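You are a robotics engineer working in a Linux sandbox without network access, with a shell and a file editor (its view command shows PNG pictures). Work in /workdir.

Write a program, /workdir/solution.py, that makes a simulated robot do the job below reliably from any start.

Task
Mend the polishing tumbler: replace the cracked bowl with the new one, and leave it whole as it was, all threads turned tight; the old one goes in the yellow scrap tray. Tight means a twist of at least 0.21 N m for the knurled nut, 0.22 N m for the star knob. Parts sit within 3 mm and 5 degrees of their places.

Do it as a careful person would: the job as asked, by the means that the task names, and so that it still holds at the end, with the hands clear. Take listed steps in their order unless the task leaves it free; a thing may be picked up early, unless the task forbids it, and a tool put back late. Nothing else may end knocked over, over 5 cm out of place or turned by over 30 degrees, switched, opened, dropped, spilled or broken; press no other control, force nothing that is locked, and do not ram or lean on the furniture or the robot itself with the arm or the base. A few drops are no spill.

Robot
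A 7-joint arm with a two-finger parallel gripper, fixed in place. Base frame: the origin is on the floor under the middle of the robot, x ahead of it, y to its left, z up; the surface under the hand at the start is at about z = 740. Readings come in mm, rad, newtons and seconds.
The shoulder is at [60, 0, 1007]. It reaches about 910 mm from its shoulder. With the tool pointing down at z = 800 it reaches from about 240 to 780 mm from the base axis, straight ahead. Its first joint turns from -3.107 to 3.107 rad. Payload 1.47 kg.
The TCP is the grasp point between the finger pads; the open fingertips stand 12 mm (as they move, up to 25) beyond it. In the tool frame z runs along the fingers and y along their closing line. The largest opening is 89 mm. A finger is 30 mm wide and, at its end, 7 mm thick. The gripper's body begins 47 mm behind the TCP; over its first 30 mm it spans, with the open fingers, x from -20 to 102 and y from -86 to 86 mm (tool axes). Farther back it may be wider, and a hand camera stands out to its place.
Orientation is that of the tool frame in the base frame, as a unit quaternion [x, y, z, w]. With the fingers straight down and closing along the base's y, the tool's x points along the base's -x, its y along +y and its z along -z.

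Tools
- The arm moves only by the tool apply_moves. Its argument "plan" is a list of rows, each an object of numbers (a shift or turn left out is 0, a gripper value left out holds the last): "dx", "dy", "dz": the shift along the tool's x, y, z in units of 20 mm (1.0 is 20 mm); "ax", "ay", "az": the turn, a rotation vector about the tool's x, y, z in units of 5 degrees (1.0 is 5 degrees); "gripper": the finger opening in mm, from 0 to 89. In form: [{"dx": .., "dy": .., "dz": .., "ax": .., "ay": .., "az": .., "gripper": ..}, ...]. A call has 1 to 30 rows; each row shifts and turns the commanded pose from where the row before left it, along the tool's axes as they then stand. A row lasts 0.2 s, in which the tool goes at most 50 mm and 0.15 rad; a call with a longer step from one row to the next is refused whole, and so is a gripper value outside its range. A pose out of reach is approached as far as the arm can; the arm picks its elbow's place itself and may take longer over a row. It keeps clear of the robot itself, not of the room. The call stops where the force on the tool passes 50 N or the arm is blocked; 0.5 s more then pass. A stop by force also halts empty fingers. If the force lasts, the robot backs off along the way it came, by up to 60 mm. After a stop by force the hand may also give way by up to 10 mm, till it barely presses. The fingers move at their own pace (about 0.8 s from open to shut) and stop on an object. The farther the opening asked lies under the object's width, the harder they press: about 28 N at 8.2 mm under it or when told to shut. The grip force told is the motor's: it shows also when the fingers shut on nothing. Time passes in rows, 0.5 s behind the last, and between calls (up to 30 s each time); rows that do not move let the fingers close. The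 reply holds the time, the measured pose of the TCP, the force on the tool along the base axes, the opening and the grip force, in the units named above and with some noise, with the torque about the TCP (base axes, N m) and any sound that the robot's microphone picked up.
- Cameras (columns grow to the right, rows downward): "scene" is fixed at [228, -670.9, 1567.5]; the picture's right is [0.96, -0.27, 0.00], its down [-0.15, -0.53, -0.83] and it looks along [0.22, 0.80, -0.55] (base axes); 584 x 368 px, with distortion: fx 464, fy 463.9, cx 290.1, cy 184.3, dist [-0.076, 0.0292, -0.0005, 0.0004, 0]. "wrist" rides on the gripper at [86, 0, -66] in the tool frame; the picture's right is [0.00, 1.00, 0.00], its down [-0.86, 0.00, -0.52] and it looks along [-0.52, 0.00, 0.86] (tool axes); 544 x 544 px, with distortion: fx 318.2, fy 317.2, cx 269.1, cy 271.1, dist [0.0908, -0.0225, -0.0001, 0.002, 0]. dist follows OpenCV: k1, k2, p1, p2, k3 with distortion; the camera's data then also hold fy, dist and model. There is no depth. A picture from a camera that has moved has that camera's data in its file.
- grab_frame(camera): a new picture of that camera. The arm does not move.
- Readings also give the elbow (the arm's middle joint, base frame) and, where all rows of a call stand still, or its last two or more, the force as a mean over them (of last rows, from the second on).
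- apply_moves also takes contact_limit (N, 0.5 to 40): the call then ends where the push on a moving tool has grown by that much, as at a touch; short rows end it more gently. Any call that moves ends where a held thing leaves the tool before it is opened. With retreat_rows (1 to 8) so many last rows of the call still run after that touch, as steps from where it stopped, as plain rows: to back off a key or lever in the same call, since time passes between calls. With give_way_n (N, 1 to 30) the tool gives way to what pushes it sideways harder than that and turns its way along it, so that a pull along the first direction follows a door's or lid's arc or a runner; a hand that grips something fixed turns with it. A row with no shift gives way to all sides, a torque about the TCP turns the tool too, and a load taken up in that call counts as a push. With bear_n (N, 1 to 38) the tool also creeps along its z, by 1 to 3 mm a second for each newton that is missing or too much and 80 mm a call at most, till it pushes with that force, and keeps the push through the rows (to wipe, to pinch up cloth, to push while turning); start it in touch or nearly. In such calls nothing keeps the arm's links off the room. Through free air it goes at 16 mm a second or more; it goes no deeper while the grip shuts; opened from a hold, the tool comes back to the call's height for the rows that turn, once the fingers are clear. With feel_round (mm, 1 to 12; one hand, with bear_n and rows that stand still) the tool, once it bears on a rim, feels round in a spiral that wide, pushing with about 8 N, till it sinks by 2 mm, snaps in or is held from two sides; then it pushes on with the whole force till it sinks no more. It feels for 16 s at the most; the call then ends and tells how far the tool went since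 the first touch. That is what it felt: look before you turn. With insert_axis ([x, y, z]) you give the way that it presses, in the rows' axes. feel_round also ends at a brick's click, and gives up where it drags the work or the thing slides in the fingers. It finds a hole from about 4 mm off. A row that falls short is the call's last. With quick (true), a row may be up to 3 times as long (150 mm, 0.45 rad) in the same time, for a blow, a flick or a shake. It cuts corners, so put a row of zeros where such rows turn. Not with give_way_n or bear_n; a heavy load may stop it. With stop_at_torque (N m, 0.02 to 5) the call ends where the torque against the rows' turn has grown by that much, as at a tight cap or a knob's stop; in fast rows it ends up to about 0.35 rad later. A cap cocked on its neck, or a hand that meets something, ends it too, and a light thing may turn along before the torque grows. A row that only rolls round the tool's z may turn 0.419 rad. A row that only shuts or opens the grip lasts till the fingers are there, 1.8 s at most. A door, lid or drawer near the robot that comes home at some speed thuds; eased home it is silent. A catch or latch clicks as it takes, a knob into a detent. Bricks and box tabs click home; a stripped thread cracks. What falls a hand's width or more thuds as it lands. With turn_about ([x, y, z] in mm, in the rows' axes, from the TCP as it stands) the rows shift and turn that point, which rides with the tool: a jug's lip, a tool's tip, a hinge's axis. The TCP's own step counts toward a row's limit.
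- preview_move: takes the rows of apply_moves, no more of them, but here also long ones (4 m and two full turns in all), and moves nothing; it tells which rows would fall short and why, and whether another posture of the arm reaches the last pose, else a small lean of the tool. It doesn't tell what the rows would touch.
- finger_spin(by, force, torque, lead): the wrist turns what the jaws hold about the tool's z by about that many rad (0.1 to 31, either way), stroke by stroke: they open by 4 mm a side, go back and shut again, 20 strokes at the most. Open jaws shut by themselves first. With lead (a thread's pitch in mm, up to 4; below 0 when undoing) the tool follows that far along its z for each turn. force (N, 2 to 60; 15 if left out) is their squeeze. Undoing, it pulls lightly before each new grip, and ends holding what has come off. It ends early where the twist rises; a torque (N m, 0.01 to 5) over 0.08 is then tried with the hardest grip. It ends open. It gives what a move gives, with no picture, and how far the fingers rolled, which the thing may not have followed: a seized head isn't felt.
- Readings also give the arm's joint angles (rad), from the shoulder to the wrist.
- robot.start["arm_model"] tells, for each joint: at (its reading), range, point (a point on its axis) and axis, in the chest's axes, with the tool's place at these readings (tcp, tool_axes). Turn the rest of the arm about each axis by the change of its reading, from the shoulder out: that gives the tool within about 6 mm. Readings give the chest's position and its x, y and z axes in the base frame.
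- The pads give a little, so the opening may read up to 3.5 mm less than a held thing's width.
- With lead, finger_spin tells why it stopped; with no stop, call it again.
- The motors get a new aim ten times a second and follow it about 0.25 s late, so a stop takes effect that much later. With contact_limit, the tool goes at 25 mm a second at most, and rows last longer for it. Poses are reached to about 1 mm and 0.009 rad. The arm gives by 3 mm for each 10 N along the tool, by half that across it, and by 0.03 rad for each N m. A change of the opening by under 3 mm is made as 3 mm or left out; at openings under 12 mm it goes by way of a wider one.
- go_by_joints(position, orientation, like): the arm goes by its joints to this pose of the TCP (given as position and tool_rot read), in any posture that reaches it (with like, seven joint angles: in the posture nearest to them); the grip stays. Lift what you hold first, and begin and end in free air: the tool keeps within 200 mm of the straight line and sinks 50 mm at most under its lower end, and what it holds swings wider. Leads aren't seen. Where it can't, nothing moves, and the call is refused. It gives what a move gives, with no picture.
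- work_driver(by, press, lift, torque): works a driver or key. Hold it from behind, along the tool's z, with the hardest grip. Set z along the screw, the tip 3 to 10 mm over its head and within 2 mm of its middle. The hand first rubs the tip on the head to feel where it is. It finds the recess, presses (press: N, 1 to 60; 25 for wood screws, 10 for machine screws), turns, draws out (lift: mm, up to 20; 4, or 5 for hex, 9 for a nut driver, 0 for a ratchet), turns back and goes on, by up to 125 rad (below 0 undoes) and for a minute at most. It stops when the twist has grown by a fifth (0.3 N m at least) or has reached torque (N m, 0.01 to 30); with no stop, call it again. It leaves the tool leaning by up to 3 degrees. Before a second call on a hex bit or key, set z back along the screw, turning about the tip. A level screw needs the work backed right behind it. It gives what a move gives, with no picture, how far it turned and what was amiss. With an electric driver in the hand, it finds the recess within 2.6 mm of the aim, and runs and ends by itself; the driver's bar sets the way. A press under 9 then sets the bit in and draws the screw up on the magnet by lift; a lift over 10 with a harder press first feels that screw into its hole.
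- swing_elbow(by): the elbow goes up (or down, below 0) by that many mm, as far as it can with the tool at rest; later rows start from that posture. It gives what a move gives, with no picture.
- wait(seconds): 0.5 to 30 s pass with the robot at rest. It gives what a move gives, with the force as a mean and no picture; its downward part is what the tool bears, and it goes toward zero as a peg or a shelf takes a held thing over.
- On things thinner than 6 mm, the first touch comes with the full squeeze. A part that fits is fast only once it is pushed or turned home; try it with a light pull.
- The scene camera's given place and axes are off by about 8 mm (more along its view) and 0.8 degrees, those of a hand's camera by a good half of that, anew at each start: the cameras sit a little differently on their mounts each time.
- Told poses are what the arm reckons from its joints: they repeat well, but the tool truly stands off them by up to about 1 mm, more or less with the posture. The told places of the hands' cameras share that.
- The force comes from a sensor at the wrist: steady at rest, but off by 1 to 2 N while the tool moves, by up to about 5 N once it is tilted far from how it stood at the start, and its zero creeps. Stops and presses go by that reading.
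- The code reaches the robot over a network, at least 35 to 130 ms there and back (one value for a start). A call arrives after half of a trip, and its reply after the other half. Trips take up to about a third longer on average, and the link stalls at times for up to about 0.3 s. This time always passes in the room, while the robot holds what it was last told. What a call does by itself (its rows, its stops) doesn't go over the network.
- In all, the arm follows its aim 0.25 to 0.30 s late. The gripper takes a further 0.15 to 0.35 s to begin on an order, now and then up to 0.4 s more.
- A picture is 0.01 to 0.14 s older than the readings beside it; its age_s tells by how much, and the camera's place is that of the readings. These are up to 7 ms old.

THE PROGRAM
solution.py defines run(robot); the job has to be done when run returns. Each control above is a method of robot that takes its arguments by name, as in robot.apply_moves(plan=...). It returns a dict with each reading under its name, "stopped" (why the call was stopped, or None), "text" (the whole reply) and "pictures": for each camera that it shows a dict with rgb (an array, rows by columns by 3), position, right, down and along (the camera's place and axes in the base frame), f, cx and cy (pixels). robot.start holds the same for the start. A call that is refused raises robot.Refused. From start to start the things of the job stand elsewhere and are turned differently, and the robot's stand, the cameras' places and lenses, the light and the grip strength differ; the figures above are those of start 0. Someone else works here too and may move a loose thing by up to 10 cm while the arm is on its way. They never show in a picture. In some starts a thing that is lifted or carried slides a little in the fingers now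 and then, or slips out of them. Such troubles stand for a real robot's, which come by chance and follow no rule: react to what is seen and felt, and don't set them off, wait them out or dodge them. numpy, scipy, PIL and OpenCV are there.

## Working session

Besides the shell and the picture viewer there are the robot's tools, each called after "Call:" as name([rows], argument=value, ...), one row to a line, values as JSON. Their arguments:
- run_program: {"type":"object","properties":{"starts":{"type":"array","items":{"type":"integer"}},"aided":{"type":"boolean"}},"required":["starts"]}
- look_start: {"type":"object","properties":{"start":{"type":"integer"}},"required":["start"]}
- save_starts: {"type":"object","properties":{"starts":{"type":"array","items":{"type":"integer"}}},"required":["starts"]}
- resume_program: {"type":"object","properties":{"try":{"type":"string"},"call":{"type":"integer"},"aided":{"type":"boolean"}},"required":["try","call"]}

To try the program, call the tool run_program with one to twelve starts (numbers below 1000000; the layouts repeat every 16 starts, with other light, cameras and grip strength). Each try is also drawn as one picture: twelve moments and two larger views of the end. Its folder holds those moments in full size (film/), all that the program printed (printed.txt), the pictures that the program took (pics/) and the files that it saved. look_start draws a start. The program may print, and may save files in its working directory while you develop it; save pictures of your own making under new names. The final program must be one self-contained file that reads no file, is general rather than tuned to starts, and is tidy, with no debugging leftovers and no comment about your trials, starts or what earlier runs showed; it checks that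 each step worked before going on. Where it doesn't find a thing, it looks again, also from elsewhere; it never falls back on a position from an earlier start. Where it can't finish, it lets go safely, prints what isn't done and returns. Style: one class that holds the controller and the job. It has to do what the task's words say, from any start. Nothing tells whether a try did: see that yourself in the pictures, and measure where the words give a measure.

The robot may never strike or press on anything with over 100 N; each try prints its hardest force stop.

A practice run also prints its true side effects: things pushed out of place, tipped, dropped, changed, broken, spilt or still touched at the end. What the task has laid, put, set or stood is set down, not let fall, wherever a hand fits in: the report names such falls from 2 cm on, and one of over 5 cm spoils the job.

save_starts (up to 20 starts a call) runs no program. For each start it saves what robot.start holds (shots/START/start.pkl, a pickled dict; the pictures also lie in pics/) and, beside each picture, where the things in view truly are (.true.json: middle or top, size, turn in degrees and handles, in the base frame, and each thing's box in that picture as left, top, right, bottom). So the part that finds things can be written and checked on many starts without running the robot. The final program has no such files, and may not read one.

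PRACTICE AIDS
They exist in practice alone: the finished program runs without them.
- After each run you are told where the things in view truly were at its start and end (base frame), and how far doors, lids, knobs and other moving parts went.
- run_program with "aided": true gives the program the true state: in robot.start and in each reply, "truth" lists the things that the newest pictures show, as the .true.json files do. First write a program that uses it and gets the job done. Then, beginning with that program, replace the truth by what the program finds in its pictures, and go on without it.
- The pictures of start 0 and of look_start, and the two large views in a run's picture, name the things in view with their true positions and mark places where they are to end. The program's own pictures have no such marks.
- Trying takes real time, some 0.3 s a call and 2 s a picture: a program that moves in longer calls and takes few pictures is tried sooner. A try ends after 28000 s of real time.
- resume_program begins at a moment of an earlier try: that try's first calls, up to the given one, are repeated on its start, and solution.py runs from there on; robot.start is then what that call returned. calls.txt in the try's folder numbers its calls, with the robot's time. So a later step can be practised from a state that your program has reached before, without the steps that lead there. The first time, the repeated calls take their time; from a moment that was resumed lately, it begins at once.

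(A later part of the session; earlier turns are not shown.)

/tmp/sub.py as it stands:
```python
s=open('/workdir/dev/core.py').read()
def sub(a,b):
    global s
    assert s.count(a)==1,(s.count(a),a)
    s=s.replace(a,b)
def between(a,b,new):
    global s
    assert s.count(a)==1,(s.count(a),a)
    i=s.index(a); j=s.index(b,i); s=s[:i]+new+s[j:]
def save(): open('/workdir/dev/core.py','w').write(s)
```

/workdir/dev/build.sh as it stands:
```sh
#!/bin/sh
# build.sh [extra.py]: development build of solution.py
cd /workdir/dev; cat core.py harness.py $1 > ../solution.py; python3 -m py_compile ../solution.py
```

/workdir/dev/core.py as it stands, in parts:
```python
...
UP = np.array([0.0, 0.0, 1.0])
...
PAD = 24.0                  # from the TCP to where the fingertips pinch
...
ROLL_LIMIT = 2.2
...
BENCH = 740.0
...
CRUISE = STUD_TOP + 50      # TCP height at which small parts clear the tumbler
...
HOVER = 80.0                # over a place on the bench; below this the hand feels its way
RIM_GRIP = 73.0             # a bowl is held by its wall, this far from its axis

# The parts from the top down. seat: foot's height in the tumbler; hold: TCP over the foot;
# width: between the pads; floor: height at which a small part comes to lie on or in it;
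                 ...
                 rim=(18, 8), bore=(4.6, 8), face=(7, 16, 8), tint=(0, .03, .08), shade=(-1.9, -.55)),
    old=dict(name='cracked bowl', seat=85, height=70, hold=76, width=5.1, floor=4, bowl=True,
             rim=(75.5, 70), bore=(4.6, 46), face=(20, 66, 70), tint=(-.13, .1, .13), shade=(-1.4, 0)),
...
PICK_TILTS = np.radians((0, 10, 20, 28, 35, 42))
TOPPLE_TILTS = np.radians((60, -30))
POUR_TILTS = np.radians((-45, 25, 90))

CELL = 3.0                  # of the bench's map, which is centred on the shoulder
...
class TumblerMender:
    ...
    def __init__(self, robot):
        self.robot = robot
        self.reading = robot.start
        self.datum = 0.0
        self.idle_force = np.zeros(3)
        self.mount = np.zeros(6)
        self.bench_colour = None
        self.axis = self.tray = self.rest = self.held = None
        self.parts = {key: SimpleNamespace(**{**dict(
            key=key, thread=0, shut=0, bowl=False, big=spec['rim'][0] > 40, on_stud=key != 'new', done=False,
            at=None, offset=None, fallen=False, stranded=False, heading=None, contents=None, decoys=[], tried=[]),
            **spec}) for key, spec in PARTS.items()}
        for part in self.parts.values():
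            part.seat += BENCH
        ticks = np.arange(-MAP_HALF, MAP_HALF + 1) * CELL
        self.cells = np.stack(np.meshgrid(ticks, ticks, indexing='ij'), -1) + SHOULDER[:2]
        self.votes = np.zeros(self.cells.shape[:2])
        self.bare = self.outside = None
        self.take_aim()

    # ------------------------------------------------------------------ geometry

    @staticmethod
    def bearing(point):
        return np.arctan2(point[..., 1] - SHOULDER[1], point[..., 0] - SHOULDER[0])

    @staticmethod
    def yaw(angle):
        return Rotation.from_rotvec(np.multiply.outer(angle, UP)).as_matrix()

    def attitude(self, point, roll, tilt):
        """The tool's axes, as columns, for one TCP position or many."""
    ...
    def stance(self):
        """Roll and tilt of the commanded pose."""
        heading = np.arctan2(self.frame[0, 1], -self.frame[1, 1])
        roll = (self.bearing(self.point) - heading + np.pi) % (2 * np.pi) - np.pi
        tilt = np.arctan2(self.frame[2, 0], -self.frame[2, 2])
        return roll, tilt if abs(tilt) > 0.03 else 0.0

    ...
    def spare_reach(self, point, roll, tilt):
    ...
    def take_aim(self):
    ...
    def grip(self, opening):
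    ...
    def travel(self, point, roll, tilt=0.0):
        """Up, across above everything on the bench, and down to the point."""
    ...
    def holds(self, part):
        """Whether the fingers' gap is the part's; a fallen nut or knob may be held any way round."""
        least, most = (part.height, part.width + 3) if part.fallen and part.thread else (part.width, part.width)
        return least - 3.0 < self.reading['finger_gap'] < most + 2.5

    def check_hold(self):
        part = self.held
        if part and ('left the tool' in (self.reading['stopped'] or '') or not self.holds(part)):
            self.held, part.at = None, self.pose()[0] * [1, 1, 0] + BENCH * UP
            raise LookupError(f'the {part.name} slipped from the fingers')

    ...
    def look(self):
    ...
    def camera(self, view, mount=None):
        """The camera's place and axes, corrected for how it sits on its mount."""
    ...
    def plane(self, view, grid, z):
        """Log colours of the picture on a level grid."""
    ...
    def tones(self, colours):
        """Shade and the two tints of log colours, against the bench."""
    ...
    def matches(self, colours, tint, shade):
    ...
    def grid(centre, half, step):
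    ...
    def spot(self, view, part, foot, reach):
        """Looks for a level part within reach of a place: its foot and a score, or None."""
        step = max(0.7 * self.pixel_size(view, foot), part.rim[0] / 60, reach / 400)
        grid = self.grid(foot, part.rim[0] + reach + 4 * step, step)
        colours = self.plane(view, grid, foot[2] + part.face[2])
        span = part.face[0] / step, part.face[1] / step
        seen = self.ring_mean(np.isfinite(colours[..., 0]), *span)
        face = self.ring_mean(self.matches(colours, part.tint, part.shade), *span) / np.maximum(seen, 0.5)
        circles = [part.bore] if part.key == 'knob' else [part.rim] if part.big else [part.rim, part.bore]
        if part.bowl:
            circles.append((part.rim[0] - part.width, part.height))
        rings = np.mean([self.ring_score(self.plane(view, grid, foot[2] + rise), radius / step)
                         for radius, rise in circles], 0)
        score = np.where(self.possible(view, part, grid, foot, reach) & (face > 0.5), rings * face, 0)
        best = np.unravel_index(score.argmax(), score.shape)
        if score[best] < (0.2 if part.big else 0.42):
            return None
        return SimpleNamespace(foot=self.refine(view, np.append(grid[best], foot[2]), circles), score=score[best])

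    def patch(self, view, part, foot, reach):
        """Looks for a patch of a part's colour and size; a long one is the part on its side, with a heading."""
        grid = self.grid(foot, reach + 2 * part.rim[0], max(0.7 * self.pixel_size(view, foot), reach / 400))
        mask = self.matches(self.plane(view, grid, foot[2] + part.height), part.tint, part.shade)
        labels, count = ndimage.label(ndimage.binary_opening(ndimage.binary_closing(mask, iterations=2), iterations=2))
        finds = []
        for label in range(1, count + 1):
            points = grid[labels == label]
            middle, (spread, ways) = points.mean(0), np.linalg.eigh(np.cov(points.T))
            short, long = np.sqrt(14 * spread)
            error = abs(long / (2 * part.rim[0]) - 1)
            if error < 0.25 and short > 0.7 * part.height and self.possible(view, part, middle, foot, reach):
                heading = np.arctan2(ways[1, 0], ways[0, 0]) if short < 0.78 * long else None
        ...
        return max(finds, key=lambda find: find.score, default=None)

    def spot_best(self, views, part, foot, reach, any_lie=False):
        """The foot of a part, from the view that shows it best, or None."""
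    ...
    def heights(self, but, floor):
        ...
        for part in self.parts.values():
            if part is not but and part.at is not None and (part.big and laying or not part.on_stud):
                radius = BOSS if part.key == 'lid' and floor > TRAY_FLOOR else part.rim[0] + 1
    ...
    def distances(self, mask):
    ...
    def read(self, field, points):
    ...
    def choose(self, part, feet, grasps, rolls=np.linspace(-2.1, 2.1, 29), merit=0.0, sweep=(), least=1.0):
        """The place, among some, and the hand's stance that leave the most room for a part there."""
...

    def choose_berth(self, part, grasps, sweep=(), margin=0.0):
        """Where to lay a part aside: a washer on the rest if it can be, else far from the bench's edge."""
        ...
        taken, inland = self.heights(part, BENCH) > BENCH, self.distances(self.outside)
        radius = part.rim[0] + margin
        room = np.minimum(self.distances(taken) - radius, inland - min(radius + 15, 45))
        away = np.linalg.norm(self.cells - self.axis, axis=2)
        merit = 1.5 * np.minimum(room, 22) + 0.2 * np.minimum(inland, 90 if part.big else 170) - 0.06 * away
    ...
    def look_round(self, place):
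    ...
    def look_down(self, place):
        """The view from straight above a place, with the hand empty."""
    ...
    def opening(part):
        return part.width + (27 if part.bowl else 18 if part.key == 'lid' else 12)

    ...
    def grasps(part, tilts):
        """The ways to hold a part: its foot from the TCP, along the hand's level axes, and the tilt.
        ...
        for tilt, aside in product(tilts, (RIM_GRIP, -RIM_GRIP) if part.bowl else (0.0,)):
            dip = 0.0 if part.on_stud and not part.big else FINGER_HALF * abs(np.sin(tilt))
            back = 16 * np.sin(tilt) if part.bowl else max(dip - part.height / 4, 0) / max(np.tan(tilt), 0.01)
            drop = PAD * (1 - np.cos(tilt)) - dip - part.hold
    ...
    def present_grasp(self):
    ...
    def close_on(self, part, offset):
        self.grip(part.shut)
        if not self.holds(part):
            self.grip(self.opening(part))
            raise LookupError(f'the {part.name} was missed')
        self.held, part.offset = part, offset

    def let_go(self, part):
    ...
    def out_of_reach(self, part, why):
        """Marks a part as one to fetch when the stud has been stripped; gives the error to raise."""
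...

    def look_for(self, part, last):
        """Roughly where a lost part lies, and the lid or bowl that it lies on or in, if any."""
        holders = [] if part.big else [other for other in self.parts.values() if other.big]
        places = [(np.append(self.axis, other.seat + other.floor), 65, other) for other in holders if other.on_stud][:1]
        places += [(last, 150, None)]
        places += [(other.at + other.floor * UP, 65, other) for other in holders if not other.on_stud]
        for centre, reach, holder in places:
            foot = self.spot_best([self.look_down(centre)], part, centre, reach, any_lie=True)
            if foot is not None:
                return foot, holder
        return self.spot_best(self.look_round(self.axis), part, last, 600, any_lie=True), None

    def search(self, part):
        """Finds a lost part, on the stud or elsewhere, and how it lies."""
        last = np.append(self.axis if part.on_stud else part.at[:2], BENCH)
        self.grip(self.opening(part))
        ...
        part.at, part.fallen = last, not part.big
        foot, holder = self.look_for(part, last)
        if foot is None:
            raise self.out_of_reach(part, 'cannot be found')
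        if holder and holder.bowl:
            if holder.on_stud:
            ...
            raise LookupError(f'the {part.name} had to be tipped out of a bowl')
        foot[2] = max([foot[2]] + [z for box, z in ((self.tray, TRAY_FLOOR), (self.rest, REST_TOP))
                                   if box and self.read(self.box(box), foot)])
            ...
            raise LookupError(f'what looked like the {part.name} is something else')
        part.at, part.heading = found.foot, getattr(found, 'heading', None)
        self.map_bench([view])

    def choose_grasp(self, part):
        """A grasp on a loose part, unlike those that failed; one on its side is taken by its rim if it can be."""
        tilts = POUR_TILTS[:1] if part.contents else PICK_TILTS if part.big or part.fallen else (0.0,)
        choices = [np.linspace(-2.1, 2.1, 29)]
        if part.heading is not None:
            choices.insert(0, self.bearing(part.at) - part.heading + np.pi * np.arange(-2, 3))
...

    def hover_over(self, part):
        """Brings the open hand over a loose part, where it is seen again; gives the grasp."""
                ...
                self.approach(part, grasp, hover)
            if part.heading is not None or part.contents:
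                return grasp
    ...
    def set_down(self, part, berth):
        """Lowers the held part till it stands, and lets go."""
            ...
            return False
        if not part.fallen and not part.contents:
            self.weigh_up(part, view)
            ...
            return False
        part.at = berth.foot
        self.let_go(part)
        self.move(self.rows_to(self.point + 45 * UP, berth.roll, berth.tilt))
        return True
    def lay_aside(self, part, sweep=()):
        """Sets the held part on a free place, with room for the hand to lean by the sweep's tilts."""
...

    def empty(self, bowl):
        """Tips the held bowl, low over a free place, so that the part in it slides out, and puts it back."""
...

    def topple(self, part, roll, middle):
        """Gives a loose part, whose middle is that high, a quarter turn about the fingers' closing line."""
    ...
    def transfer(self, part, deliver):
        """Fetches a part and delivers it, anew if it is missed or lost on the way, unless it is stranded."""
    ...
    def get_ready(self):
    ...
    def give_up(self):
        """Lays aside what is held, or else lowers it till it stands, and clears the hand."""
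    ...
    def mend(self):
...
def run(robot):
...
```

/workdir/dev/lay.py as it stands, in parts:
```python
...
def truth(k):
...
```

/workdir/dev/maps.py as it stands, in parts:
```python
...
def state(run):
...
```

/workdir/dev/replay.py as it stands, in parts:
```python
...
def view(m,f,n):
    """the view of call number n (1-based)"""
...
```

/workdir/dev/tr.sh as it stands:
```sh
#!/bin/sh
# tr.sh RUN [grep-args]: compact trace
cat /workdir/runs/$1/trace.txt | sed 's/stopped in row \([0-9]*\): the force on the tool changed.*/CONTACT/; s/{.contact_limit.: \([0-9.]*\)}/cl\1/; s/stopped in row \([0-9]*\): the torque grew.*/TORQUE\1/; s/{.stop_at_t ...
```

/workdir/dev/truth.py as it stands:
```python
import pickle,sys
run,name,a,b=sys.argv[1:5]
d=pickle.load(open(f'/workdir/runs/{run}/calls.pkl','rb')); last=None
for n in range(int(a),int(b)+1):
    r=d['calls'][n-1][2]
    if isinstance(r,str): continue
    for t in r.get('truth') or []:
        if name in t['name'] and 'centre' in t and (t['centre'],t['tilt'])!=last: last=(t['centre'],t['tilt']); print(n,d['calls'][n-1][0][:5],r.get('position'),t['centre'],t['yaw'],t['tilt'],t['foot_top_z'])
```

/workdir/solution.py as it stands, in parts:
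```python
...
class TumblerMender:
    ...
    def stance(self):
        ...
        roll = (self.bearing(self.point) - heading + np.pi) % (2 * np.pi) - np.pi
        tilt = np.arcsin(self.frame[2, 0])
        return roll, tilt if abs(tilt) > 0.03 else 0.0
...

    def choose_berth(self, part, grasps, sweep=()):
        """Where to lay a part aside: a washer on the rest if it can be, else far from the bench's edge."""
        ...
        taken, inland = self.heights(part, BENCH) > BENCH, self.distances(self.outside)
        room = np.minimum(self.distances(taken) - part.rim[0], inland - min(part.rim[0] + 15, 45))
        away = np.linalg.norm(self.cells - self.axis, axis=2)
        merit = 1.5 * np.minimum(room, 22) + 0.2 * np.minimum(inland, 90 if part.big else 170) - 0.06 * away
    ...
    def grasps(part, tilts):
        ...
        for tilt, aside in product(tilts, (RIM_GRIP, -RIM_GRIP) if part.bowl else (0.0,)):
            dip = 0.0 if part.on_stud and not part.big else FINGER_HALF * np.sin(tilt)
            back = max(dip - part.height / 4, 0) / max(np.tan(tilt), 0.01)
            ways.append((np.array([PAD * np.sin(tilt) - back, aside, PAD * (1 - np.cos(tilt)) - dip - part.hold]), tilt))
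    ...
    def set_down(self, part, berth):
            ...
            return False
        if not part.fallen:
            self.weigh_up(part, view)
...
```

View /tmp/a.png

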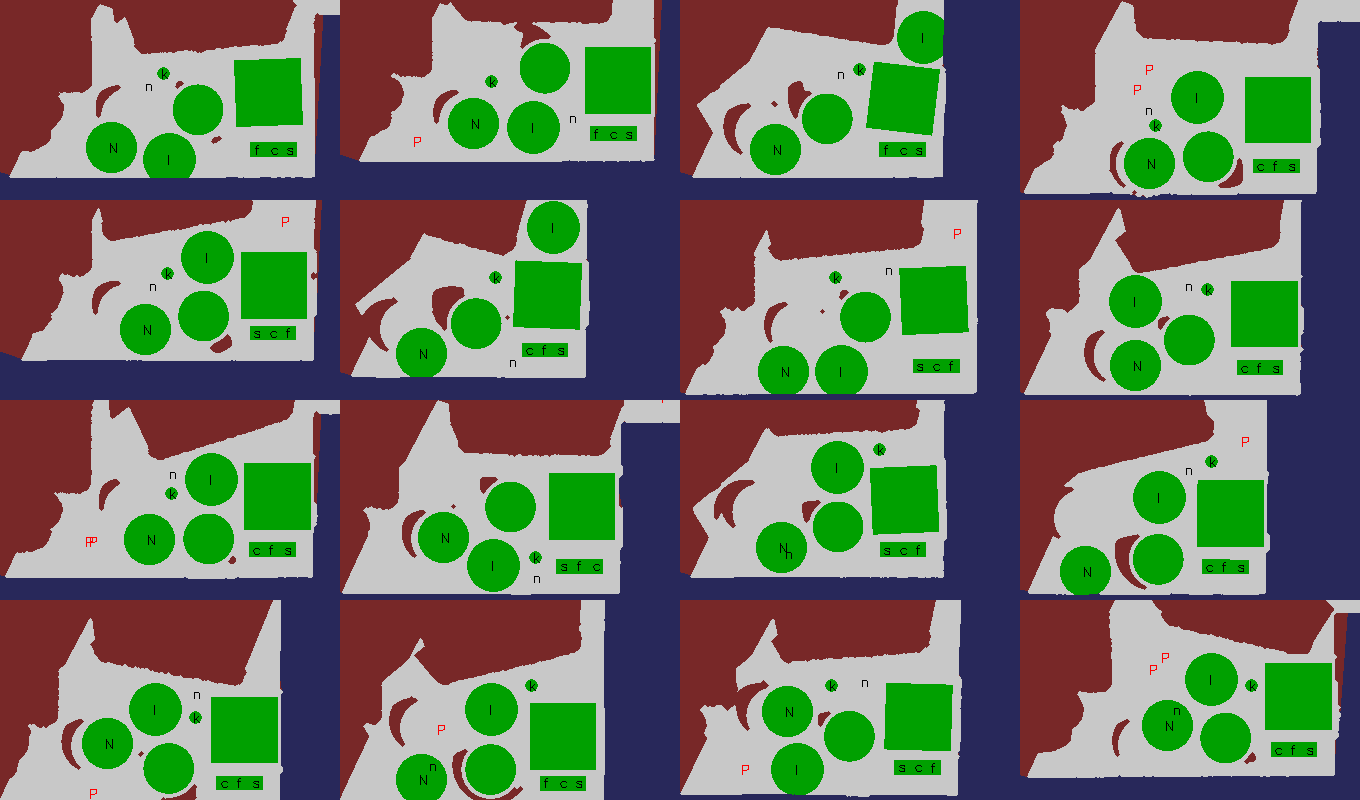

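```bash
cd /workdir; cp dev/core.py dev/core_pour.py; python3 - <<'E'
exec(open('/tmp/sub.py').read())
sub("POUR_TILTS = np.radians((-45, 25, 90))\n","TROUGH_TILT = 0.3\n")
sub("RIM_GRIP = 73.0             # a bowl is held by its wall, this far from its axis\n","RIM_GRIP = 73.0             # a bowl is held by its wall, this far from its axis\nTROUGH_GRIP = 48.0          # in a bowl, the fingertips fit up to this far from its axis\n")
sub("heading=None, contents=None,","heading=None, inside=None,")
sub("""            if part is not but and part.at is not None and (part.big and laying or not part.on_stud):""",
"""            entered = part is but.inside and not laying
            if part is not but and not entered and part.at is not None and (part.big and laying or not part.on_stud):""")
sub("""        return part.width + (27 if part.bowl else 18 if part.key == 'lid' else 12)""","""        return part.width + (27 if part.bowl else 18 if part.key == 'lid' else 7 if part.inside else 12)""")
between("        if holder and holder.bowl:","        foot[2] = max([foot[2]]","""        part.inside = holder if holder and holder.bowl else None
        if part.inside and holder.on_stud:
            raise self.out_of_reach(part, 'lies in the bowl')
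""")
sub("""        part.at, part.heading = found.foot, getattr(found, 'heading', None)
""","""        part.at, part.heading = found.foot, getattr(found, 'heading', None)
        bowl = part.inside and self.spot(view, holder, holder.at, 30)
        if bowl:
            holder.at = bowl.foot
""")
between("    def choose_grasp(self","    def hover_over","""    def trough_roll(self, part):
        \"\"\"The roll at which the hand points from the axis of a bowl to the part that lies in it.\"\"\"
        spoke = part.at - part.inside.at
        return (self.bearing(part.at) - np.arctan2(spoke[1], spoke[0]) + np.pi) % (2 * np.pi) - np.pi

    def choose_grasp(self, part):
        \"\"\"A grasp on a loose part, unlike those that failed; one on its side is taken by its rim if it can be.\"\"\"
        if part.inside:
            offset, tilt = self.grasps(part, [TROUGH_TILT])[0]
            spoke = np.linalg.norm((part.at - part.inside.at)[:2])
            offset[0] = max(offset[0], spoke + PAD * np.sin(tilt) - TROUGH_GRIP)
            roll = self.trough_roll(part)
            grasp = abs(roll) < ROLL_LIMIT and self.choose(part, part.at, [(offset, tilt)], [roll], least=-12)
            if grasp:
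                return grasp
            self.transfer(part.inside, lambda bowl: self.turn_bowl(bowl, roll))
            raise LookupError(f'the bowl had to be turned to get at the {part.name}')
        tilts = PICK_TILTS if part.big or part.fallen else (0.0,)
        choices = [np.linspace(-2.1, 2.1, 29)]
        if part.heading is not None:
            choices.insert(0, self.bearing(part.at) - part.heading + np.pi * np.arange(-2, 3))
        for rolls in choices:
            rolls = [roll for roll in rolls
                     if abs(roll) < ROLL_LIMIT and all(abs(roll - other) > 0.4 for other in part.tried)]
            grasp = self.choose(part, part.at, self.grasps(part, tilts), rolls, least=-12)
            if grasp:
                return grasp
        raise self.out_of_reach(part, 'is out of reach')

""")
sub("if part.heading is not None or part.contents:","if part.heading is not None:")
sub("if not part.fallen and not part.contents:","if not part.fallen:")
sub("""        part.at = berth.foot
        self.let_go(part)
""","""        part.at, part.inside = berth.foot, None
        self.let_go(part)
""")
between("    def empty(self","    def topple(self","""    def turn_bowl(self, bowl, angle):
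        \"\"\"Sets the held bowl down where it stood, turned as nearly as can be by an angle.\"\"\"
        wanted = self.stance()[0] - angle
        for roll in sorted(np.linspace(-2.1, 2.1, 29), key=lambda roll: -np.cos(roll - wanted)):
            berth = self.choose(bowl, bowl.at, self.present_grasp(), [roll])
            if berth and self.set_down(bowl, berth):
                return
        self.lay_aside(bowl)

""")
save()
E
cat > dev/x_trough.py <<'E'

def job(m):
    """practice only: drops knob and fibre washer into the waiting new bowl, and fetches them again"""
    spy=m.robot; m.get_ready(); new=m.parts['new']
    rng=np.random.default_rng(int(m.axis[0]*10))
    def drop(part):
        a=rng.uniform(-np.pi,np.pi); r=rng.choice([42,50,53])
        p=np.append(new.at[:2]+r*np.array([np.cos(a),np.sin(a)]),880)
        tilt=next(t for t in (0,.2,.4,.6,.8) if m.spare_reach(p,0,t)>0)
        p=p+[0,0,0]-24*np.sin(tilt)*m.yaw(m.bearing(p))[:,0]
        m.travel(p,0.0,tilt); m.held=None
        m.grip(part.width+12); m.reading=spy.wait(seconds=1.5)
        part.at=np.append(p[:2],BENCH); part.fallen=True
        m.grip(89)
    def report(part):
        print('GOT',part.key,'inside' if part.inside else 'outside','gap',m.reading['finger_gap'],'#',len(spy.calls))
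    for k,n in (('knob',1),('fibre',4)):
        p=m.parts[k]
        try:
            m.transfer(p,drop)
            for i in range(n):
                m.transfer(p,lambda q:(report(q),m.lay_aside(q) if i==n-1 else drop(q)))
                if p.stranded: print('STRANDED'); break
        except RuntimeError as e: print('LOST',e); m.give_up()
E
sed -i "s/EXTRA_TRACE = .*/EXTRA_TRACE = ('slide', 'touch_top', 'hangs_on_stud', 'search', 'patch', 'topple', 'set_upright', 'trough_roll', 'turn_bowl')/" dev/harness.py
cd dev; ./build.sh x_trough.py
```

```text
(no output)
```

Call:
run_program(starts=[32,33,35,38], aided=true)

```text
start 32: the program ran to its end; ended at 386 s after 238 calls; force stops 0; side effects: none; picture: runs/026_start32/film.png
truly, at the start (base frame, mm): tumbler base middle [509.0, 336.0, 843.0], turned -91.0 degrees; new bowl middle [489.0, 541.0, 775.0], turned -52.0 degrees; tumbler lid middle [509.0, 336.0, 907.0], turned -91.0 degrees; red fibre washer middle [509.0, 336.0, 928.0], turned -91.0 degrees; star knob middle [509.0, 336.0, 941.0], turned -91.0 degrees; cracked bowl middle [509.0, 336.0, 860.0], turned -91.0 degrees; yellow scrap tray top [560.0, 126.0, 744.0], turned 92.0 degrees; ribbed washer rest middle [388.0, 110.0, 746.0], turned -90.0 degrees; yellow scrap tray middle [560.0, 126.0, 752.0], turned -88.0 degrees
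truly, at the end (base frame, mm): tumbler base middle [509.0, 336.0, 843.0], turned -91.0 degrees; new bowl middle [486.0, 539.0, 775.0], turned 50.0 degrees; tumbler lid middle [509.0, 336.0, 907.0], turned -91.0 degrees; red fibre washer middle [641.0, 260.0, 743.0], turned -11.0 degrees; star knob middle [595.0, 470.0, 750.0], turned 68.0 degrees; cracked bowl middle [509.0, 336.0, 860.0], turned -91.0 degrees; yellow scrap tray top [560.0, 126.0, 744.0], turned 92.0 degrees; tumbler leaflet middle [799.0, 307.0, 873.0], turned -86.0 degrees; yellow scrap tray middle [560.0, 126.0, 752.0], turned -88.0 degrees; ribbed washer rest middle [388.0, 110.0, 746.0], turned -90.0 degrees
the bowl had to be turned to get at the star knob; looking for it again
GOT knob inside gap 37.4 # 103
GOT fibre inside gap 27.7 # 147
GOT fibre inside gap 27.7 # 175
GOT fibre inside gap 27.7 # 203
GOT fibre inside gap 27.3 # 231
t 385.6 calls 238

start 33: the program ran to its end; ended at 456 s after 271 calls; force stops 0; side effects: none; picture: runs/026_start33/film.png
truly, at the start (base frame, mm): tumbler base middle [635.0, 314.0, 843.0], turned -122.0 degrees; new bowl middle [478.0, 546.0, 775.0], turned -110.0 degrees; tumbler lid middle [635.0, 314.0, 907.0], turned -122.0 degrees; red fibre washer middle [635.0, 314.0, 928.0], turned -122.0 degrees; star knob middle [635.0, 314.0, 941.0], turned -122.0 degrees; cracked bowl middle [635.0, 314.0, 860.0], turned -122.0 degrees; yellow scrap tray top [598.0, 95.0, 744.0], turned 90.0 degrees; ribbed washer rest middle [438.0, 110.0, 746.0], turned -90.0 degrees; yellow scrap tray middle [598.0, 95.0, 752.0], turned -90.0 degrees
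truly, at the end (base frame, mm): tumbler base middle [635.0, 314.0, 843.0], turned -122.0 degrees; new bowl middle [475.0, 545.0, 775.0], turned 27.0 degrees; tumbler lid middle [635.0, 314.0, 907.0], turned -122.0 degrees; red fibre washer middle [486.0, 233.0, 743.0], turned -37.0 degrees; cracked bowl middle [635.0, 314.0, 860.0], turned -122.0 degrees; yellow scrap tray top [598.0, 95.0, 744.0], turned 90.0 degrees; ribbed washer rest middle [438.0, 110.0, 746.0], turned -90.0 degrees; yellow scrap tray middle [598.0, 95.0, 752.0], turned -90.0 degrees; tumbler leaflet middle [883.0, 342.0, 873.0], turned -91.0 degrees
the bowl had to be turned to get at the star knob; looking for it again
GOT knob inside gap 38.4 # 103
the bowl had to be turned to get at the fibre washer; looking for it again
GOT fibre inside gap 27.6 # 179
GOT fibre inside gap 28.0 # 207
GOT fibre inside gap 27.6 # 235
GOT fibre inside gap 28.0 # 263
t 456.1 calls 271

start 35: the program ran to its end; ended at 541 s after 342 calls; force stops 0; side effects: none; picture: runs/026_start35/film.png
truly, at the start (base frame, mm): tumbler base middle [368.0, 365.0, 843.0], turned -108.0 degrees; new bowl middle [345.0, 557.0, 775.0], turned -88.0 degrees; tumbler lid middle [368.0, 365.0, 907.0], turned -108.0 degrees; red fibre washer middle [368.0, 365.0, 928.0], turned -108.0 degrees; star knob middle [368.0, 365.0, 941.0], turned -108.0 degrees; cracked bowl middle [368.0, 365.0, 860.0], turned -108.0 degrees; yellow scrap tray top [505.0, 155.0, 744.0], turned 91.0 degrees
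truly, at the end (base frame, mm): tumbler base middle [368.0, 365.0, 843.0], turned -108.0 degrees; new bowl middle [333.0, 559.0, 775.0], turned -11.0 degrees; tumbler lid middle [368.0, 365.0, 907.0], turned -108.0 degrees; red fibre washer middle [298.0, 564.0, 758.0], turned 174.0 degrees; star knob middle [510.0, 512.0, 750.0], turned 26.0 degrees; cracked bowl middle [368.0, 365.0, 860.0], turned -108.0 degrees; yellow scrap tray top [505.0, 155.0, 744.0], turned 91.0 degrees; bore cleaner bottle middle [572.0, 774.0, 790.0], turned -90.0 degrees
the bowl had to be turned to get at the star knob; looking for it again
GOT knob inside gap 37.2 # 103
GOT fibre inside gap 27.5 # 147
GOT fibre inside gap 28.0 # 175
the fibre washer was missed; looking for it again
the fibre washer was missed; looking for it again
the fibre washer was missed; looking for it again
the fibre washer was missed; looking for it again
the fibre washer was missed; looking for it again
the fibre washer was missed; looking for it again
the fibre washer was missed; looking for it again
LOST the fibre washer could not be moved
t 540.8 calls 342

start 38: the program ran to its end; ended at 340 s after 229 calls; force stops 0; side effects: none; picture: runs/026_start38/film.png
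truly, at the start (base frame, mm): tumbler base middle [486.0, 372.0, 843.0], turned -89.0 degrees; new bowl middle [444.0, 569.0, 775.0], turned -90.0 degrees; tumbler lid middle [486.0, 372.0, 907.0], turned -89.0 degrees; red fibre washer middle [486.0, 372.0, 928.0], turned -89.0 degrees; star knob middle [486.0, 372.0, 941.0], turned -89.0 degrees; cracked bowl middle [486.0, 372.0, 860.0], turned -89.0 degrees; yellow scrap tray top [535.0, 166.0, 744.0], turned 92.0 degrees; ribbed washer rest middle [338.0, 160.0, 746.0], turned -90.0 degrees
truly, at the end (base frame, mm): tumbler base middle [486.0, 372.0, 843.0], turned -89.0 degrees; new bowl middle [444.0, 569.0, 775.0], turned -90.0 degrees; tumbler lid middle [486.0, 372.0, 907.0], turned -89.0 degrees; red fibre washer middle [340.0, 115.0, 756.0], turned -108.0 degrees; star knob middle [414.0, 582.0, 758.0], turned -128.0 degrees; cracked bowl middle [486.0, 372.0, 860.0], turned -89.0 degrees; ribbed washer rest middle [338.0, 160.0, 746.0], turned -90.0 degrees; yellow scrap tray middle [535.0, 166.0, 752.0], turned -88.0 degrees
what looked like the star knob is something else; looking for it again
what looked like the star knob is something else; looking for it again
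what looked like the star knob is something else; looking for it again
what looked like the star knob is something else; looking for it again
what looked like the star knob is something else; looking for it again
what looked like the star knob is something else; looking for it again
what looked like the star knob is something else; looking for it again
LOST the star knob could not be moved
LOST a move was stopped: the arm fell short
t 339.6 calls 229
```

```bash
cd /workdir/dev; ./tr.sh 026_start32 170 | sed -n '/#12[5-9] pic/,/#150/p' | grep -v go_by | cut -c1-190| head -40; python3 truth.py 026_start32 fibre 120 240 | head -14; python3 truth.py 026_start35 fibre 176 260 | head; ./tr.sh 026_start38 150 | sed -n '/transfer (knob,<lam/,/#6[5-9] pic/p' | grep -v apply | head -24
```

```text
  #127 pic
 spot (view,lid,[509.05,334.4,889.0],120) -> {foot=[509.77,334.54,889.0] score=0.94} 
 spot (view,fibre,[509.05,334.4,925.0],5) -> None 
  #128 apply1  t231.4 p[458.3,296.8,1016.9] F[-0.1,0.2,-0.3] Tz-0.01 g88.9 j7 0.023  
  #129 apply1  t232.4 p[458.3,296.8,1016.9] F[0.1,0.0,-0.6] Tz0.0 g88.9 j7 0.023  
  #130 pic
 spot (view,fibre,[509.05,334.4,900.0],65) -> None 
 patch (view,fibre,[509.05,334.4,900.0],65) -> None 
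  #131 apply6  t234.3 p[492.9,499.4,1017.7] F[-0.4,0.0,-0.3] Tz-0.01 g88.9 j7 -0.026  
  #132 apply1  t235.2 p[492.7,499.1,1017.4] F[0.0,-0.2,-0.4] Tz0.0 g88.9 j7 -0.026  
  #133 pic
 spot (view,fibre,[534.11,546.6,740.0],150) -> None 
 patch (view,fibre,[534.11,546.6,740.0],150) -> None 
  #134 apply2  t236.4 p[449.5,489.6,1016.8] F[-0.2,0.4,-0.2] Tz-0.02 g88.9 j7 -0.021  
  #135 apply1  t237.2 p[449.5,489.8,1017.0] F[0.2,0.2,-0.3] Tz0.0 g88.9 j7 -0.021  
  #136 pic
 spot (view,fibre,[488.59,538.65,744.0],65) -> {foot=[518.08,560.57,744.0] score=0.93} 
 patch (view,fibre,[488.59,538.65,744.0],65) -> {foot=[518.13,560.56,744.0] score=0.76 heading=None} 
  #137 apply1  t239.0 p[478.3,512.0,1017.7] F[0.1,-0.1,-0.5] Tz0.0 g88.9 j7 -0.03  
  #138 apply1  t239.8 p[478.3,511.9,1017.7] F[0.1,0.5,-0.6] Tz-0.01 g88.9 j7 -0.03  
  #139 pic
 spot (view,fibre,[518.08,560.57,744.0],25) -> {foot=[517.98,560.46,744.0] score=0.93} 
 patch (view,fibre,[518.08,560.57,744.0],25) -> {foot=[518.24,560.69,744.0] score=0.76 heading=None} 
 spot (view,new,[488.59,538.65,740.0],30) -> {foot=[488.65,539.82,740.0] score=0.90} 
 search (fibre) -> None 
  #140 apply1  t241.7 p[478.4,511.9,1017.7] F[0.3,0.0,-0.4] Tz0.01 g34.3 j7 -0.024  
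 trough_roll (fibre) -> 0.27 
 choose (fibre,[517.98,560.46,744.0],(([-2.39,0.0,-28.96],0.30)),(0.27)) -> {score=27.23 foot=[517.98,560.46,744.0] point=[519.94,561.83,772.96] room=56.07 roll=0.27 tilt
  #141 apply8  t244.2 p[519.7,562.5,854.8] F[-0.6,0.0,-1.1] Tz-0.02 g34.3 j7 0.304  
  #142 pic
 spot (view,fibre,[517.98,560.46,744.0],30) -> {foot=[517.41,560.26,744.0] score=0.94} 
  #143 apply1  t245.2 p[519.3,561.9,852.6] F[0.3,0.1,-0.1] Tz0.0 g34.3 j7 0.305  
  #145 apply2 cl4.0 t250.5 p[519.3,561.7,774.5] F[-0.1,0.3,0.1] Tz-0.01 g34.3 j7 0.316  
  #146 apply1  t251.9 p[519.2,561.7,774.6] F[0.0,0.1,-0.1] Tz-0.01 g27.7 j7 0.316  
  #147 apply1  t252.7 p[519.0,561.3,789.6] F[0.0,0.1,-0.3] Tz0.0 g27.7 j7 0.314  
  #148 apply14  t256.1 p[538.2,525.0,882.5] F[-0.3,0.6,-0.2] Tz-0.02 g27.7 j7 -0.03  
  #149 apply1  t257.5 p[536.4,524.7,881.0] F[-0.3,0.2,-0.5] Tz-0.01 g39.8 j7 -0.028  heard: thud
  #150 wait0 {'seconds': 1.5} t259.6 p[536.4,524.7,881.0] F[-0.1,-0.3,-0.4] Tz0.01 g39.8 j7 -0.028  
120 apply [534.7, 547.4, 882.4] [538.0, 553.0, 860.0] -78.0 12 [853.0, 866.0]
121 apply [533.8, 546.4, 881.1] [518.0, 561.0, 749.0] -77.0 6 [743.0, 754.0]
146 apply [519.2, 561.7, 774.6] [517.0, 562.0, 749.0] -77.0 6 [743.0, 754.0]
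147 apply [519.0, 561.3, 789.6] [517.0, 561.0, 763.0] -77.0 6 [758.0, 769.0]
148 apply [538.2, 525.0, 882.5] [535.0, 523.0, 856.0] -64.0 2 [853.0, 860.0]
149 apply [536.4, 524.7, 881.0] [522.0, 528.0, 748.0] -58.0 6 [743.0, 753.0]
173 apply [524.1, 525.3, 774.1] [523.0, 527.0, 748.0] -58.0 6 [743.0, 753.0]
174 apply [524.0, 525.1, 774.3] [522.0, 526.0, 748.0] -58.0 6 [743.0, 754.0]
175 apply [524.7, 525.2, 789.1] [523.0, 526.0, 763.0] -58.0 6 [758.0, 768.0]
176 apply [451.8, 574.5, 882.0] [446.0, 568.0, 858.0] 18.0 11 [851.0, 864.0]
177 apply [452.6, 573.8, 881.0] [454.0, 552.0, 749.0] 17.0 7 [743.0, 754.0]
201 apply [452.3, 550.6, 774.8] [452.0, 552.0, 749.0] 17.0 7 [743.0, 754.0]
202 apply [452.2, 550.6, 774.7] [452.0, 551.0, 749.0] 18.0 7 [743.0, 754.0]
203 apply [451.7, 550.7, 788.9] [452.0, 551.0, 763.0] 18.0 7 [758.0, 768.0]
176 apply [307.4, 589.1, 881.1] [304.0, 582.0, 858.0] -148.0 11 [851.0, 864.0]
177 apply [307.1, 588.6, 880.2] [305.0, 562.0, 758.0] -131.0 89 [738.0, 778.0]
178 wait [307.1, 588.6, 880.2] [306.0, 563.0, 758.0] -133.0 90 [738.0, 778.0]
200 apply [304.8, 563.2, 773.2] [303.0, 564.0, 758.0] -133.0 90 [738.0, 778.0]
201 apply [305.0, 562.9, 773.2] [303.0, 563.0, 758.0] 172.0 90 [738.0, 778.0]
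202 apply [305.1, 562.9, 773.2] [302.0, 564.0, 758.0] 173.0 90 [738.0, 778.0]
204 apply [326.3, 315.6, 1017.0] [301.0, 564.0, 758.0] 172.0 90 [738.0, 778.0]
223 apply [300.2, 564.1, 773.3] [299.0, 564.0, 758.0] 172.0 90 [738.0, 778.0]
225 apply [300.1, 563.9, 773.2] [297.0, 564.0, 758.0] 173.0 90 [738.0, 778.0]
246 apply [297.3, 564.2, 773.2] [295.0, 564.0, 758.0] 174.0 90 [738.0, 778.0]
== transfer (knob,<lambda>)
  #51 pic
 spot (view,lid,[486.88,372.08,889.0],120) -> {foot=[487.12,372.27,889.0] score=0.95} 
 spot (view,knob,[486.88,372.08,931.0],5) -> None 
  #54 pic
 spot (view,knob,[486.88,372.08,900.0],65) -> None 
 patch (view,knob,[486.88,372.08,900.0],65) -> None 
  #57 pic
 spot (view,knob,[397.63,584.23,740.0],150) -> None 
 patch (view,knob,[397.63,584.23,740.0],150) -> None 
  #60 pic
 spot (view,knob,[445.44,569.61,744.0],65) -> None 
 patch (view,knob,[445.44,569.61,744.0],65) -> None 
  #63 pic
  #65 picTraceback (most recent call last):
  File "/workdir/dev/truth.py", line 5, in <module>
    r=d['calls'][n-1][2]
      ~~~~~~~~~~^^^^^
IndexError: list index out of range
```

```bash
cd /workdir/dev; python3 truth.py 026_start38 knob 44 100 | tail -2; ./tr.sh 026_start38 190 | tail -12; cat > /tmp/v.py <<'E'
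import sys; sys.path.insert(0,'/workdir/dev')
from maps import *
m,f,g=state('026_start38'); v=view(m,f,60); part=m.parts['knob']
foot=np.array([445.44,569.61,744.0]); grid=m.grid(foot,80,0.35)
col=m.plane(v,grid,foot[2]+part.height); mask=m.matches(col,part.tint,part.shade)
im=np.clip(np.exp(np.nan_to_num(col))-12,0,255)[...,::-1].astype(np.uint8)
T=np.array(m.tones(col)); r=np.linalg.norm(grid-[414,582],axis=2)<11
print([np.round(np.percentile(t[r],[5,50,95]),2) for t in T])
cv2.imwrite('/tmp/a.png',np.hstack([cv2.convertScaleAbs(im,alpha=1.6),np.dstack([mask*255]*3).astype(np.uint8)]))
E
python3 /tmp/v.py
```

```text
44 apply [397.5, 583.8, 881.2] [398.0, 584.0, 863.0] -87.0 0 [853.0, 873.0]
45 apply [397.4, 583.8, 881.2] [414.0, 582.0, 758.0] -128.0 46 [734.0, 782.0]
 spot (view,new,[445.44,569.61,740.0],130) -> None 
 spot (view,fibre,[340.6,113.9,832.14],10) -> {foot=[341.0,113.58,832.14] score=0.71} 
 weigh_up (fibre,view) -> None offset [0.25,-0.44,-25.6]
  #223 apply1  t322.4 p[340.8,114.5,848.8] F[0.4,-0.1,-0.1] Tz0.01 g27.5 j7 0.871  
  #224 apply2 cl4.0 t325.2 p[340.2,115.1,794.0] F[0.0,-0.2,-0.2] Tz0.02 g27.5 j7 0.906  
  #225 apply1 cl3.0 t326.7 p[340.7,115.4,779.8] F[0.0,-0.1,-0.3] Tz0.01 g27.5 j7 0.916 CONTACT
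 feel (768.60) -> True err [0.1,1.58,0.0]
  #226 apply2  t327.9 p[340.8,115.3,779.8] F[0.1,-0.1,-0.5] Tz0.01 g39.7 j7 0.916  
  #227 apply2  t328.9 p[340.5,115.0,824.9] F[0.4,-0.2,-0.2] Tz0.0 g39.7 j7 0.883  
  #228 apply1  t330.1 p[340.6,115.1,825.1] F[0.4,0.0,-0.5] Tz0.0 g53.6 j7 0.881  
  #229 apply6 cl8.0 t339.6 p[340.9,116.1,1047.1] F[-0.1,-0.2,-0.3] Tz0.0 g53.6 j7 0.81  
 feel (1046.00,8.00) -> False err [0.4,1.1,-0.06]
[array([-1.76, -1.44, -1.29]), array([-0.12, -0.08, -0.04]), array([0.17, 0.21, 0.27])]
```

View /tmp/a.png

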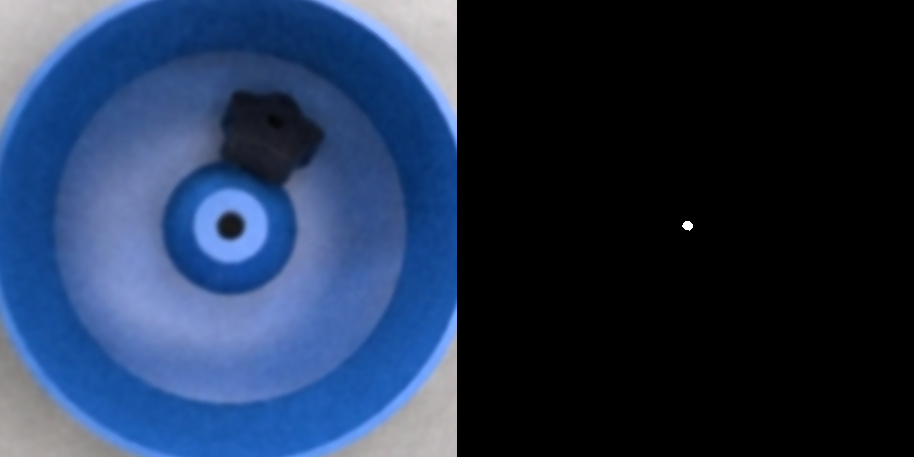

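```bash
cd /workdir/dev; cat > /tmp/v.py <<'E'
import sys; sys.path.insert(0,'/workdir/dev')
from maps import *
names=dict(knob='star knob',fibre='red fibre washer',nut='knurled nut',steel='thick steel washer',cushion='rubber cushion')
def tones(run,keys):
    m,f,g=state(run); truth={}
    for n,c in enumerate(f.calls,1):
        if isinstance(c[2],str): continue
        for t in c[2].get('truth') or []: truth[t['name']]=t
        if c[0]!='grab_frame' or n<24: continue
        for k in keys:
            t=truth.get(names[k])
            for b in ('new bowl','cracked bowl'):
                B=truth.get(b)
                if not t or not B: continue
                d=np.array(t['centre'])-B['centre']
                if 25<np.hypot(*d[:2])<65 and -40<d[2]<0:
                    v=view(m,f,n); cam=m.camera(v)[0]
                    if np.hypot(*(cam[:2]-t['centre'][:2]))>75: continue
                    p=m.parts[k]; c0=np.array(t['centre']); grid=m.grid(c0,p.face[1],.5); r=np.linalg.norm(grid-c0[:2],axis=2)
                    T=np.array(m.tones(m.plane(v,grid,c0[2]+p.height/2)))[:,(r>p.face[0])&(r<p.face[1])]
                    key=(run,k,b,tuple(np.round(c0/8)))
                    if key in seen: continue
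                    seen.add(key); print(run[4:],n,k,b[:3],'r%.0f dz%.0f tilt%d'%(np.hypot(*d[:2]),d[2]+35,t['tilt']),np.round(np.nanmedian(T,1),2),p.tint,p.shade)
seen=set()
for a in sys.argv[1:]:
    tones(a,list(names))
E
python3 /tmp/v.py 026_start32 026_start33 026_start35 026_start38 025_start49 025_start56 025_start63
```

```text
start32 57 knob new r41 dz18 tilt167 [-1.07 -0.01  0.07] (0, 0.03, 0.08) (-1.7, -0.45)
start32 89 knob new r40 dz18 tilt167 [-0.72 -0.01  0.06] (0, 0.03, 0.08) (-1.7, -0.45)
start32 133 fibre new r37 dz9 tilt6 [-0.7   0.7  -0.03] (0.72, -0.1, 0.32) (-1.5, 0)
start32 161 fibre new r36 dz8 tilt6 [-0.81  0.69 -0.03] (0.72, -0.1, 0.32) (-1.5, 0)
start32 189 fibre new r36 dz9 tilt7 [-0.84  0.71 -0.05] (0.72, -0.1, 0.32) (-1.5, 0)
start33 57 knob new r40 dz15 tilt10 [-0.85 -0.    0.06] (0, 0.03, 0.08) (-1.7, -0.45)
start33 89 knob new r41 dz15 tilt10 [-0.8  -0.    0.06] (0, 0.03, 0.08) (-1.7, -0.45)
start33 133 fibre new r38 dz9 tilt7 [-0.75  0.71 -0.06] (0.72, -0.1, 0.32) (-1.5, 0)
start33 165 fibre new r37 dz9 tilt7 [-0.77  0.7  -0.05] (0.72, -0.1, 0.32) (-1.5, 0)
start33 193 fibre new r38 dz9 tilt7 [-0.66  0.71 -0.05] (0.72, -0.1, 0.32) (-1.5, 0)
start33 221 fibre new r37 dz8 tilt6 [-0.77  0.7  -0.04] (0.72, -0.1, 0.32) (-1.5, 0)
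start33 249 fibre new r36 dz9 tilt6 [-0.74  0.71 -0.06] (0.72, -0.1, 0.32) (-1.5, 0)
start35 57 knob new r45 dz16 tilt20 [-0.84 -0.01  0.07] (0, 0.03, 0.08) (-1.7, -0.45)
start35 89 knob new r40 dz15 tilt8 [-0.69 -0.    0.05] (0, 0.03, 0.08) (-1.7, -0.45)
start35 133 fibre new r37 dz8 tilt6 [-0.8   0.7  -0.05] (0.72, -0.1, 0.32) (-1.5, 0)
start35 161 fibre new r37 dz9 tilt7 [-0.82  0.7  -0.05] (0.72, -0.1, 0.32) (-1.5, 0)
start35 189 fibre new r40 dz18 tilt90 [-0.95 -0.13  0.31] (0.72, -0.1, 0.32) (-1.5, 0)
start35 235 fibre new r40 dz18 tilt90 [-0.91 -0.16  0.33] (0.72, -0.1, 0.32) (-1.5, 0)
start38 57 knob new r33 dz18 tilt46 [-1.54 -0.09  0.22] (0, 0.03, 0.08) (-1.7, -0.45)
start49 228 cushion new r44 dz12 tilt165 [-1.4  -0.01  0.07] (0, 0.03, 0.08) (-1.9, -0.55)
start56 289 nut new r43 dz14 tilt16 [-0.38  0.24 -0.8 ] (0.23, -0.78, 0.34) (-1.2, 0.5)
start63 282 nut new r46 dz14 tilt28 [-0.54  0.21 -0.73] (0.23, -0.78, 0.34) (-1.2, 0.5)
```

```bash
cd /workdir; python3 - <<'E'
exec(open('/tmp/sub.py').read())
s=s.replace("floor=4, bowl=True","floor=5, bowl=True")
sub("back = 16 * np.sin(tilt) if part.bowl","back = 12 * np.sin(tilt) if part.bowl")
sub("FINGER_HALF * abs(np.sin(tilt))\n            back","FINGER_HALF * np.sin(tilt)\n            back")
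sub("tilt = np.arctan2(self.frame[2, 0], -self.frame[2, 2])","tilt = np.arcsin(self.frame[2, 0])")
sub("def choose_berth(self, part, grasps, sweep=(), margin=0.0):","def choose_berth(self, part, grasps, sweep=()):")
sub("""        radius = part.rim[0] + margin
        room = np.minimum(self.distances(taken) - radius, inland - min(radius + 15, 45))
""","""        room = np.minimum(self.distances(taken) - part.rim[0], inland - min(part.rim[0] + 15, 45))
""")
between("""        \"\"\"Whether the fingers' gap""","    def check_hold","""        \"\"\"Whether the fingers' gap is the part's; a fallen one may be held by its faces, a nut or knob anyhow.\"\"\"
        gap = self.reading['finger_gap']
        if part.fallen and part.thread:
            return part.height - 3.0 < gap < part.width + 5.5
        return any(-3.0 < gap - size < 2.5 for size in ((part.width, part.height) if part.fallen else (part.width,)))

""")
sub("""        self.grip(part.shut)
        if not self.holds(part):
""","""        self.grip(part.shut)
        if part.shut and part.fallen and not self.holds(part):
            self.grip(0)
        if not self.holds(part):
""")
sub("""    @staticmethod
    def ring_mean(""","""    def matches_part(self, colours, part):
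        \"\"\"A part takes on some of the colour of a bowl that it lies in.\"\"\"
        cast = 0.17 * np.array(part.inside.tint) if part.inside else 0.0
        return self.matches(colours, np.add(part.tint, cast), part.shade)

    @staticmethod
    def ring_mean(""")
sub("self.ring_mean(self.matches(colours, part.tint, part.shade), *span)","self.ring_mean(self.matches_part(colours, part), *span)")
sub("self.matches(self.plane(view, grid, foot[2] + part.height), part.tint, part.shade)","self.matches_part(self.plane(view, grid, foot[2] + part.height), part)")
between("    def look_for(self","    def search(self","""    def look_for(self, part, last):
        \"\"\"Roughly where a lost part lies: on top of the tumbler, near its last place, on the lid, in a bowl, anywhere.\"\"\"
        holders = [] if part.big else [other for other in self.parts.values() if other.big]
        places = [(np.append(self.axis, other.seat + other.floor), 65, other) for other in holders if other.on_stud][:1]
        places += [(last, 150, None)]
        places += [(other.at + other.floor * UP, 65, other) for other in holders if not other.on_stud]
        for centre, reach, holder in places:
            part.inside = holder if holder and holder.bowl else None
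            foot = self.spot_best([self.look_down(centre)], part, centre, reach, any_lie=True)
            if foot is not None:
                return foot
        part.inside = None
        return self.spot_best(self.look_round(self.axis), part, last, 600, any_lie=True)

""")
sub("foot, holder = self.look_for(part, last)","foot = self.look_for(part, last)")
sub("""        part.inside = holder if holder and holder.bowl else None
        if part.inside and holder.on_stud:""","""        if part.inside and part.inside.on_stud:""")
sub("""        bowl = part.inside and self.spot(view, holder, holder.at, 30)
        if bowl:
            holder.at = bowl.foot
""","""        bowl = part.inside and self.spot(view, part.inside, part.inside.at, 30)
        if bowl:
            part.inside.at = bowl.foot
""")
sub("""            if part.heading is not None:
                return grasp
            found = self.spot(self.look(), part, part.at, 30)
            if not found and part.fallen and part.at[2] > BENCH:
                return grasp
            if not found:
                break
""","""            found = part.heading is None and self.spot(self.look(), part, part.at, 30)
            if not found and part.fallen:
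                return grasp
            if not found:
                break
""")
sub("""Roughly where a lost part lies: on top of the tumbler, near its last place, on the lid, in a bowl, anywhere.""","""Roughly where a lost part lies: on the tumbler, near its last place, on the lid, in a bowl, anywhere.""")
save()
E
awk 'length>120{print FILENAME": "FNR": "length}' dev/core.py
cat > dev/x_chaos.py <<'E'

def job(m):
    """practice only: opens the fingers at random points of carries"""
    spy=m.robot
    m.get_ready()
    rng=np.random.default_rng(int(m.axis[0]*1000+m.axis[1]*10))
    small=['knob','fibre','nut','steel','cushion']
    plan={(rng.choice(small[2:]),bool(rng.random()<0.5)):'bowl'}
    while len(plan)<3: plan.setdefault((rng.choice(small),bool(rng.random()<0.5)),'any')
    phase=[False]; send0=m.send; transfer0=m.transfer; carry0=m.carry; armed=[False]
    def transfer(part,deliver):
        phase[0]=deliver.__name__=='put_on'
        return transfer0(part,deliver)
    def say(p,how): print(f'DROP {p.key} {how} {"on" if phase[0] else "off"} #{len(spy.calls)} d{np.linalg.norm(m.point[:2]-m.axis):.0f} z{m.point[2]:.0f}')
    def carry(point,roll,tilt):
        p=m.held; how=plan.pop((p.key,phase[0]),None)
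        if how=='bowl':
            a=rng.uniform(-np.pi,np.pi)
            m.travel(np.append(m.axis+rng.uniform(25,60)*np.array([np.cos(a),np.sin(a)]),CRUISE),0.0,m.stance()[1])
            say(p,how); m.grip(m.opening(p)); m.check_hold()
        armed[0]=how=='any'
        return carry0(point,roll,tilt)
    def send(rows,**limits):
        if armed[0]:
            armed[0]=False; p=m.held; k=int(rng.integers(0,max(len(rows)-2,1)))
            rows=[dict(r) for r in rows[:k+3]]+[{}]; rows[k]['gripper']=float(m.opening(p))
            for first in range(0,len(rows),30): m.reading=spy.apply_moves(plan=rows[first:first+30])
            m.take_aim(); say(p,'any')
            return 'dropped'
        return send0(rows,**limits)
    m.send=send; m.transfer=transfer; m.carry=carry
    m.get_ready=lambda:None
    m.mend()
E
cd dev; ./build.sh x_chaos.py
```

```text
(no output)
```

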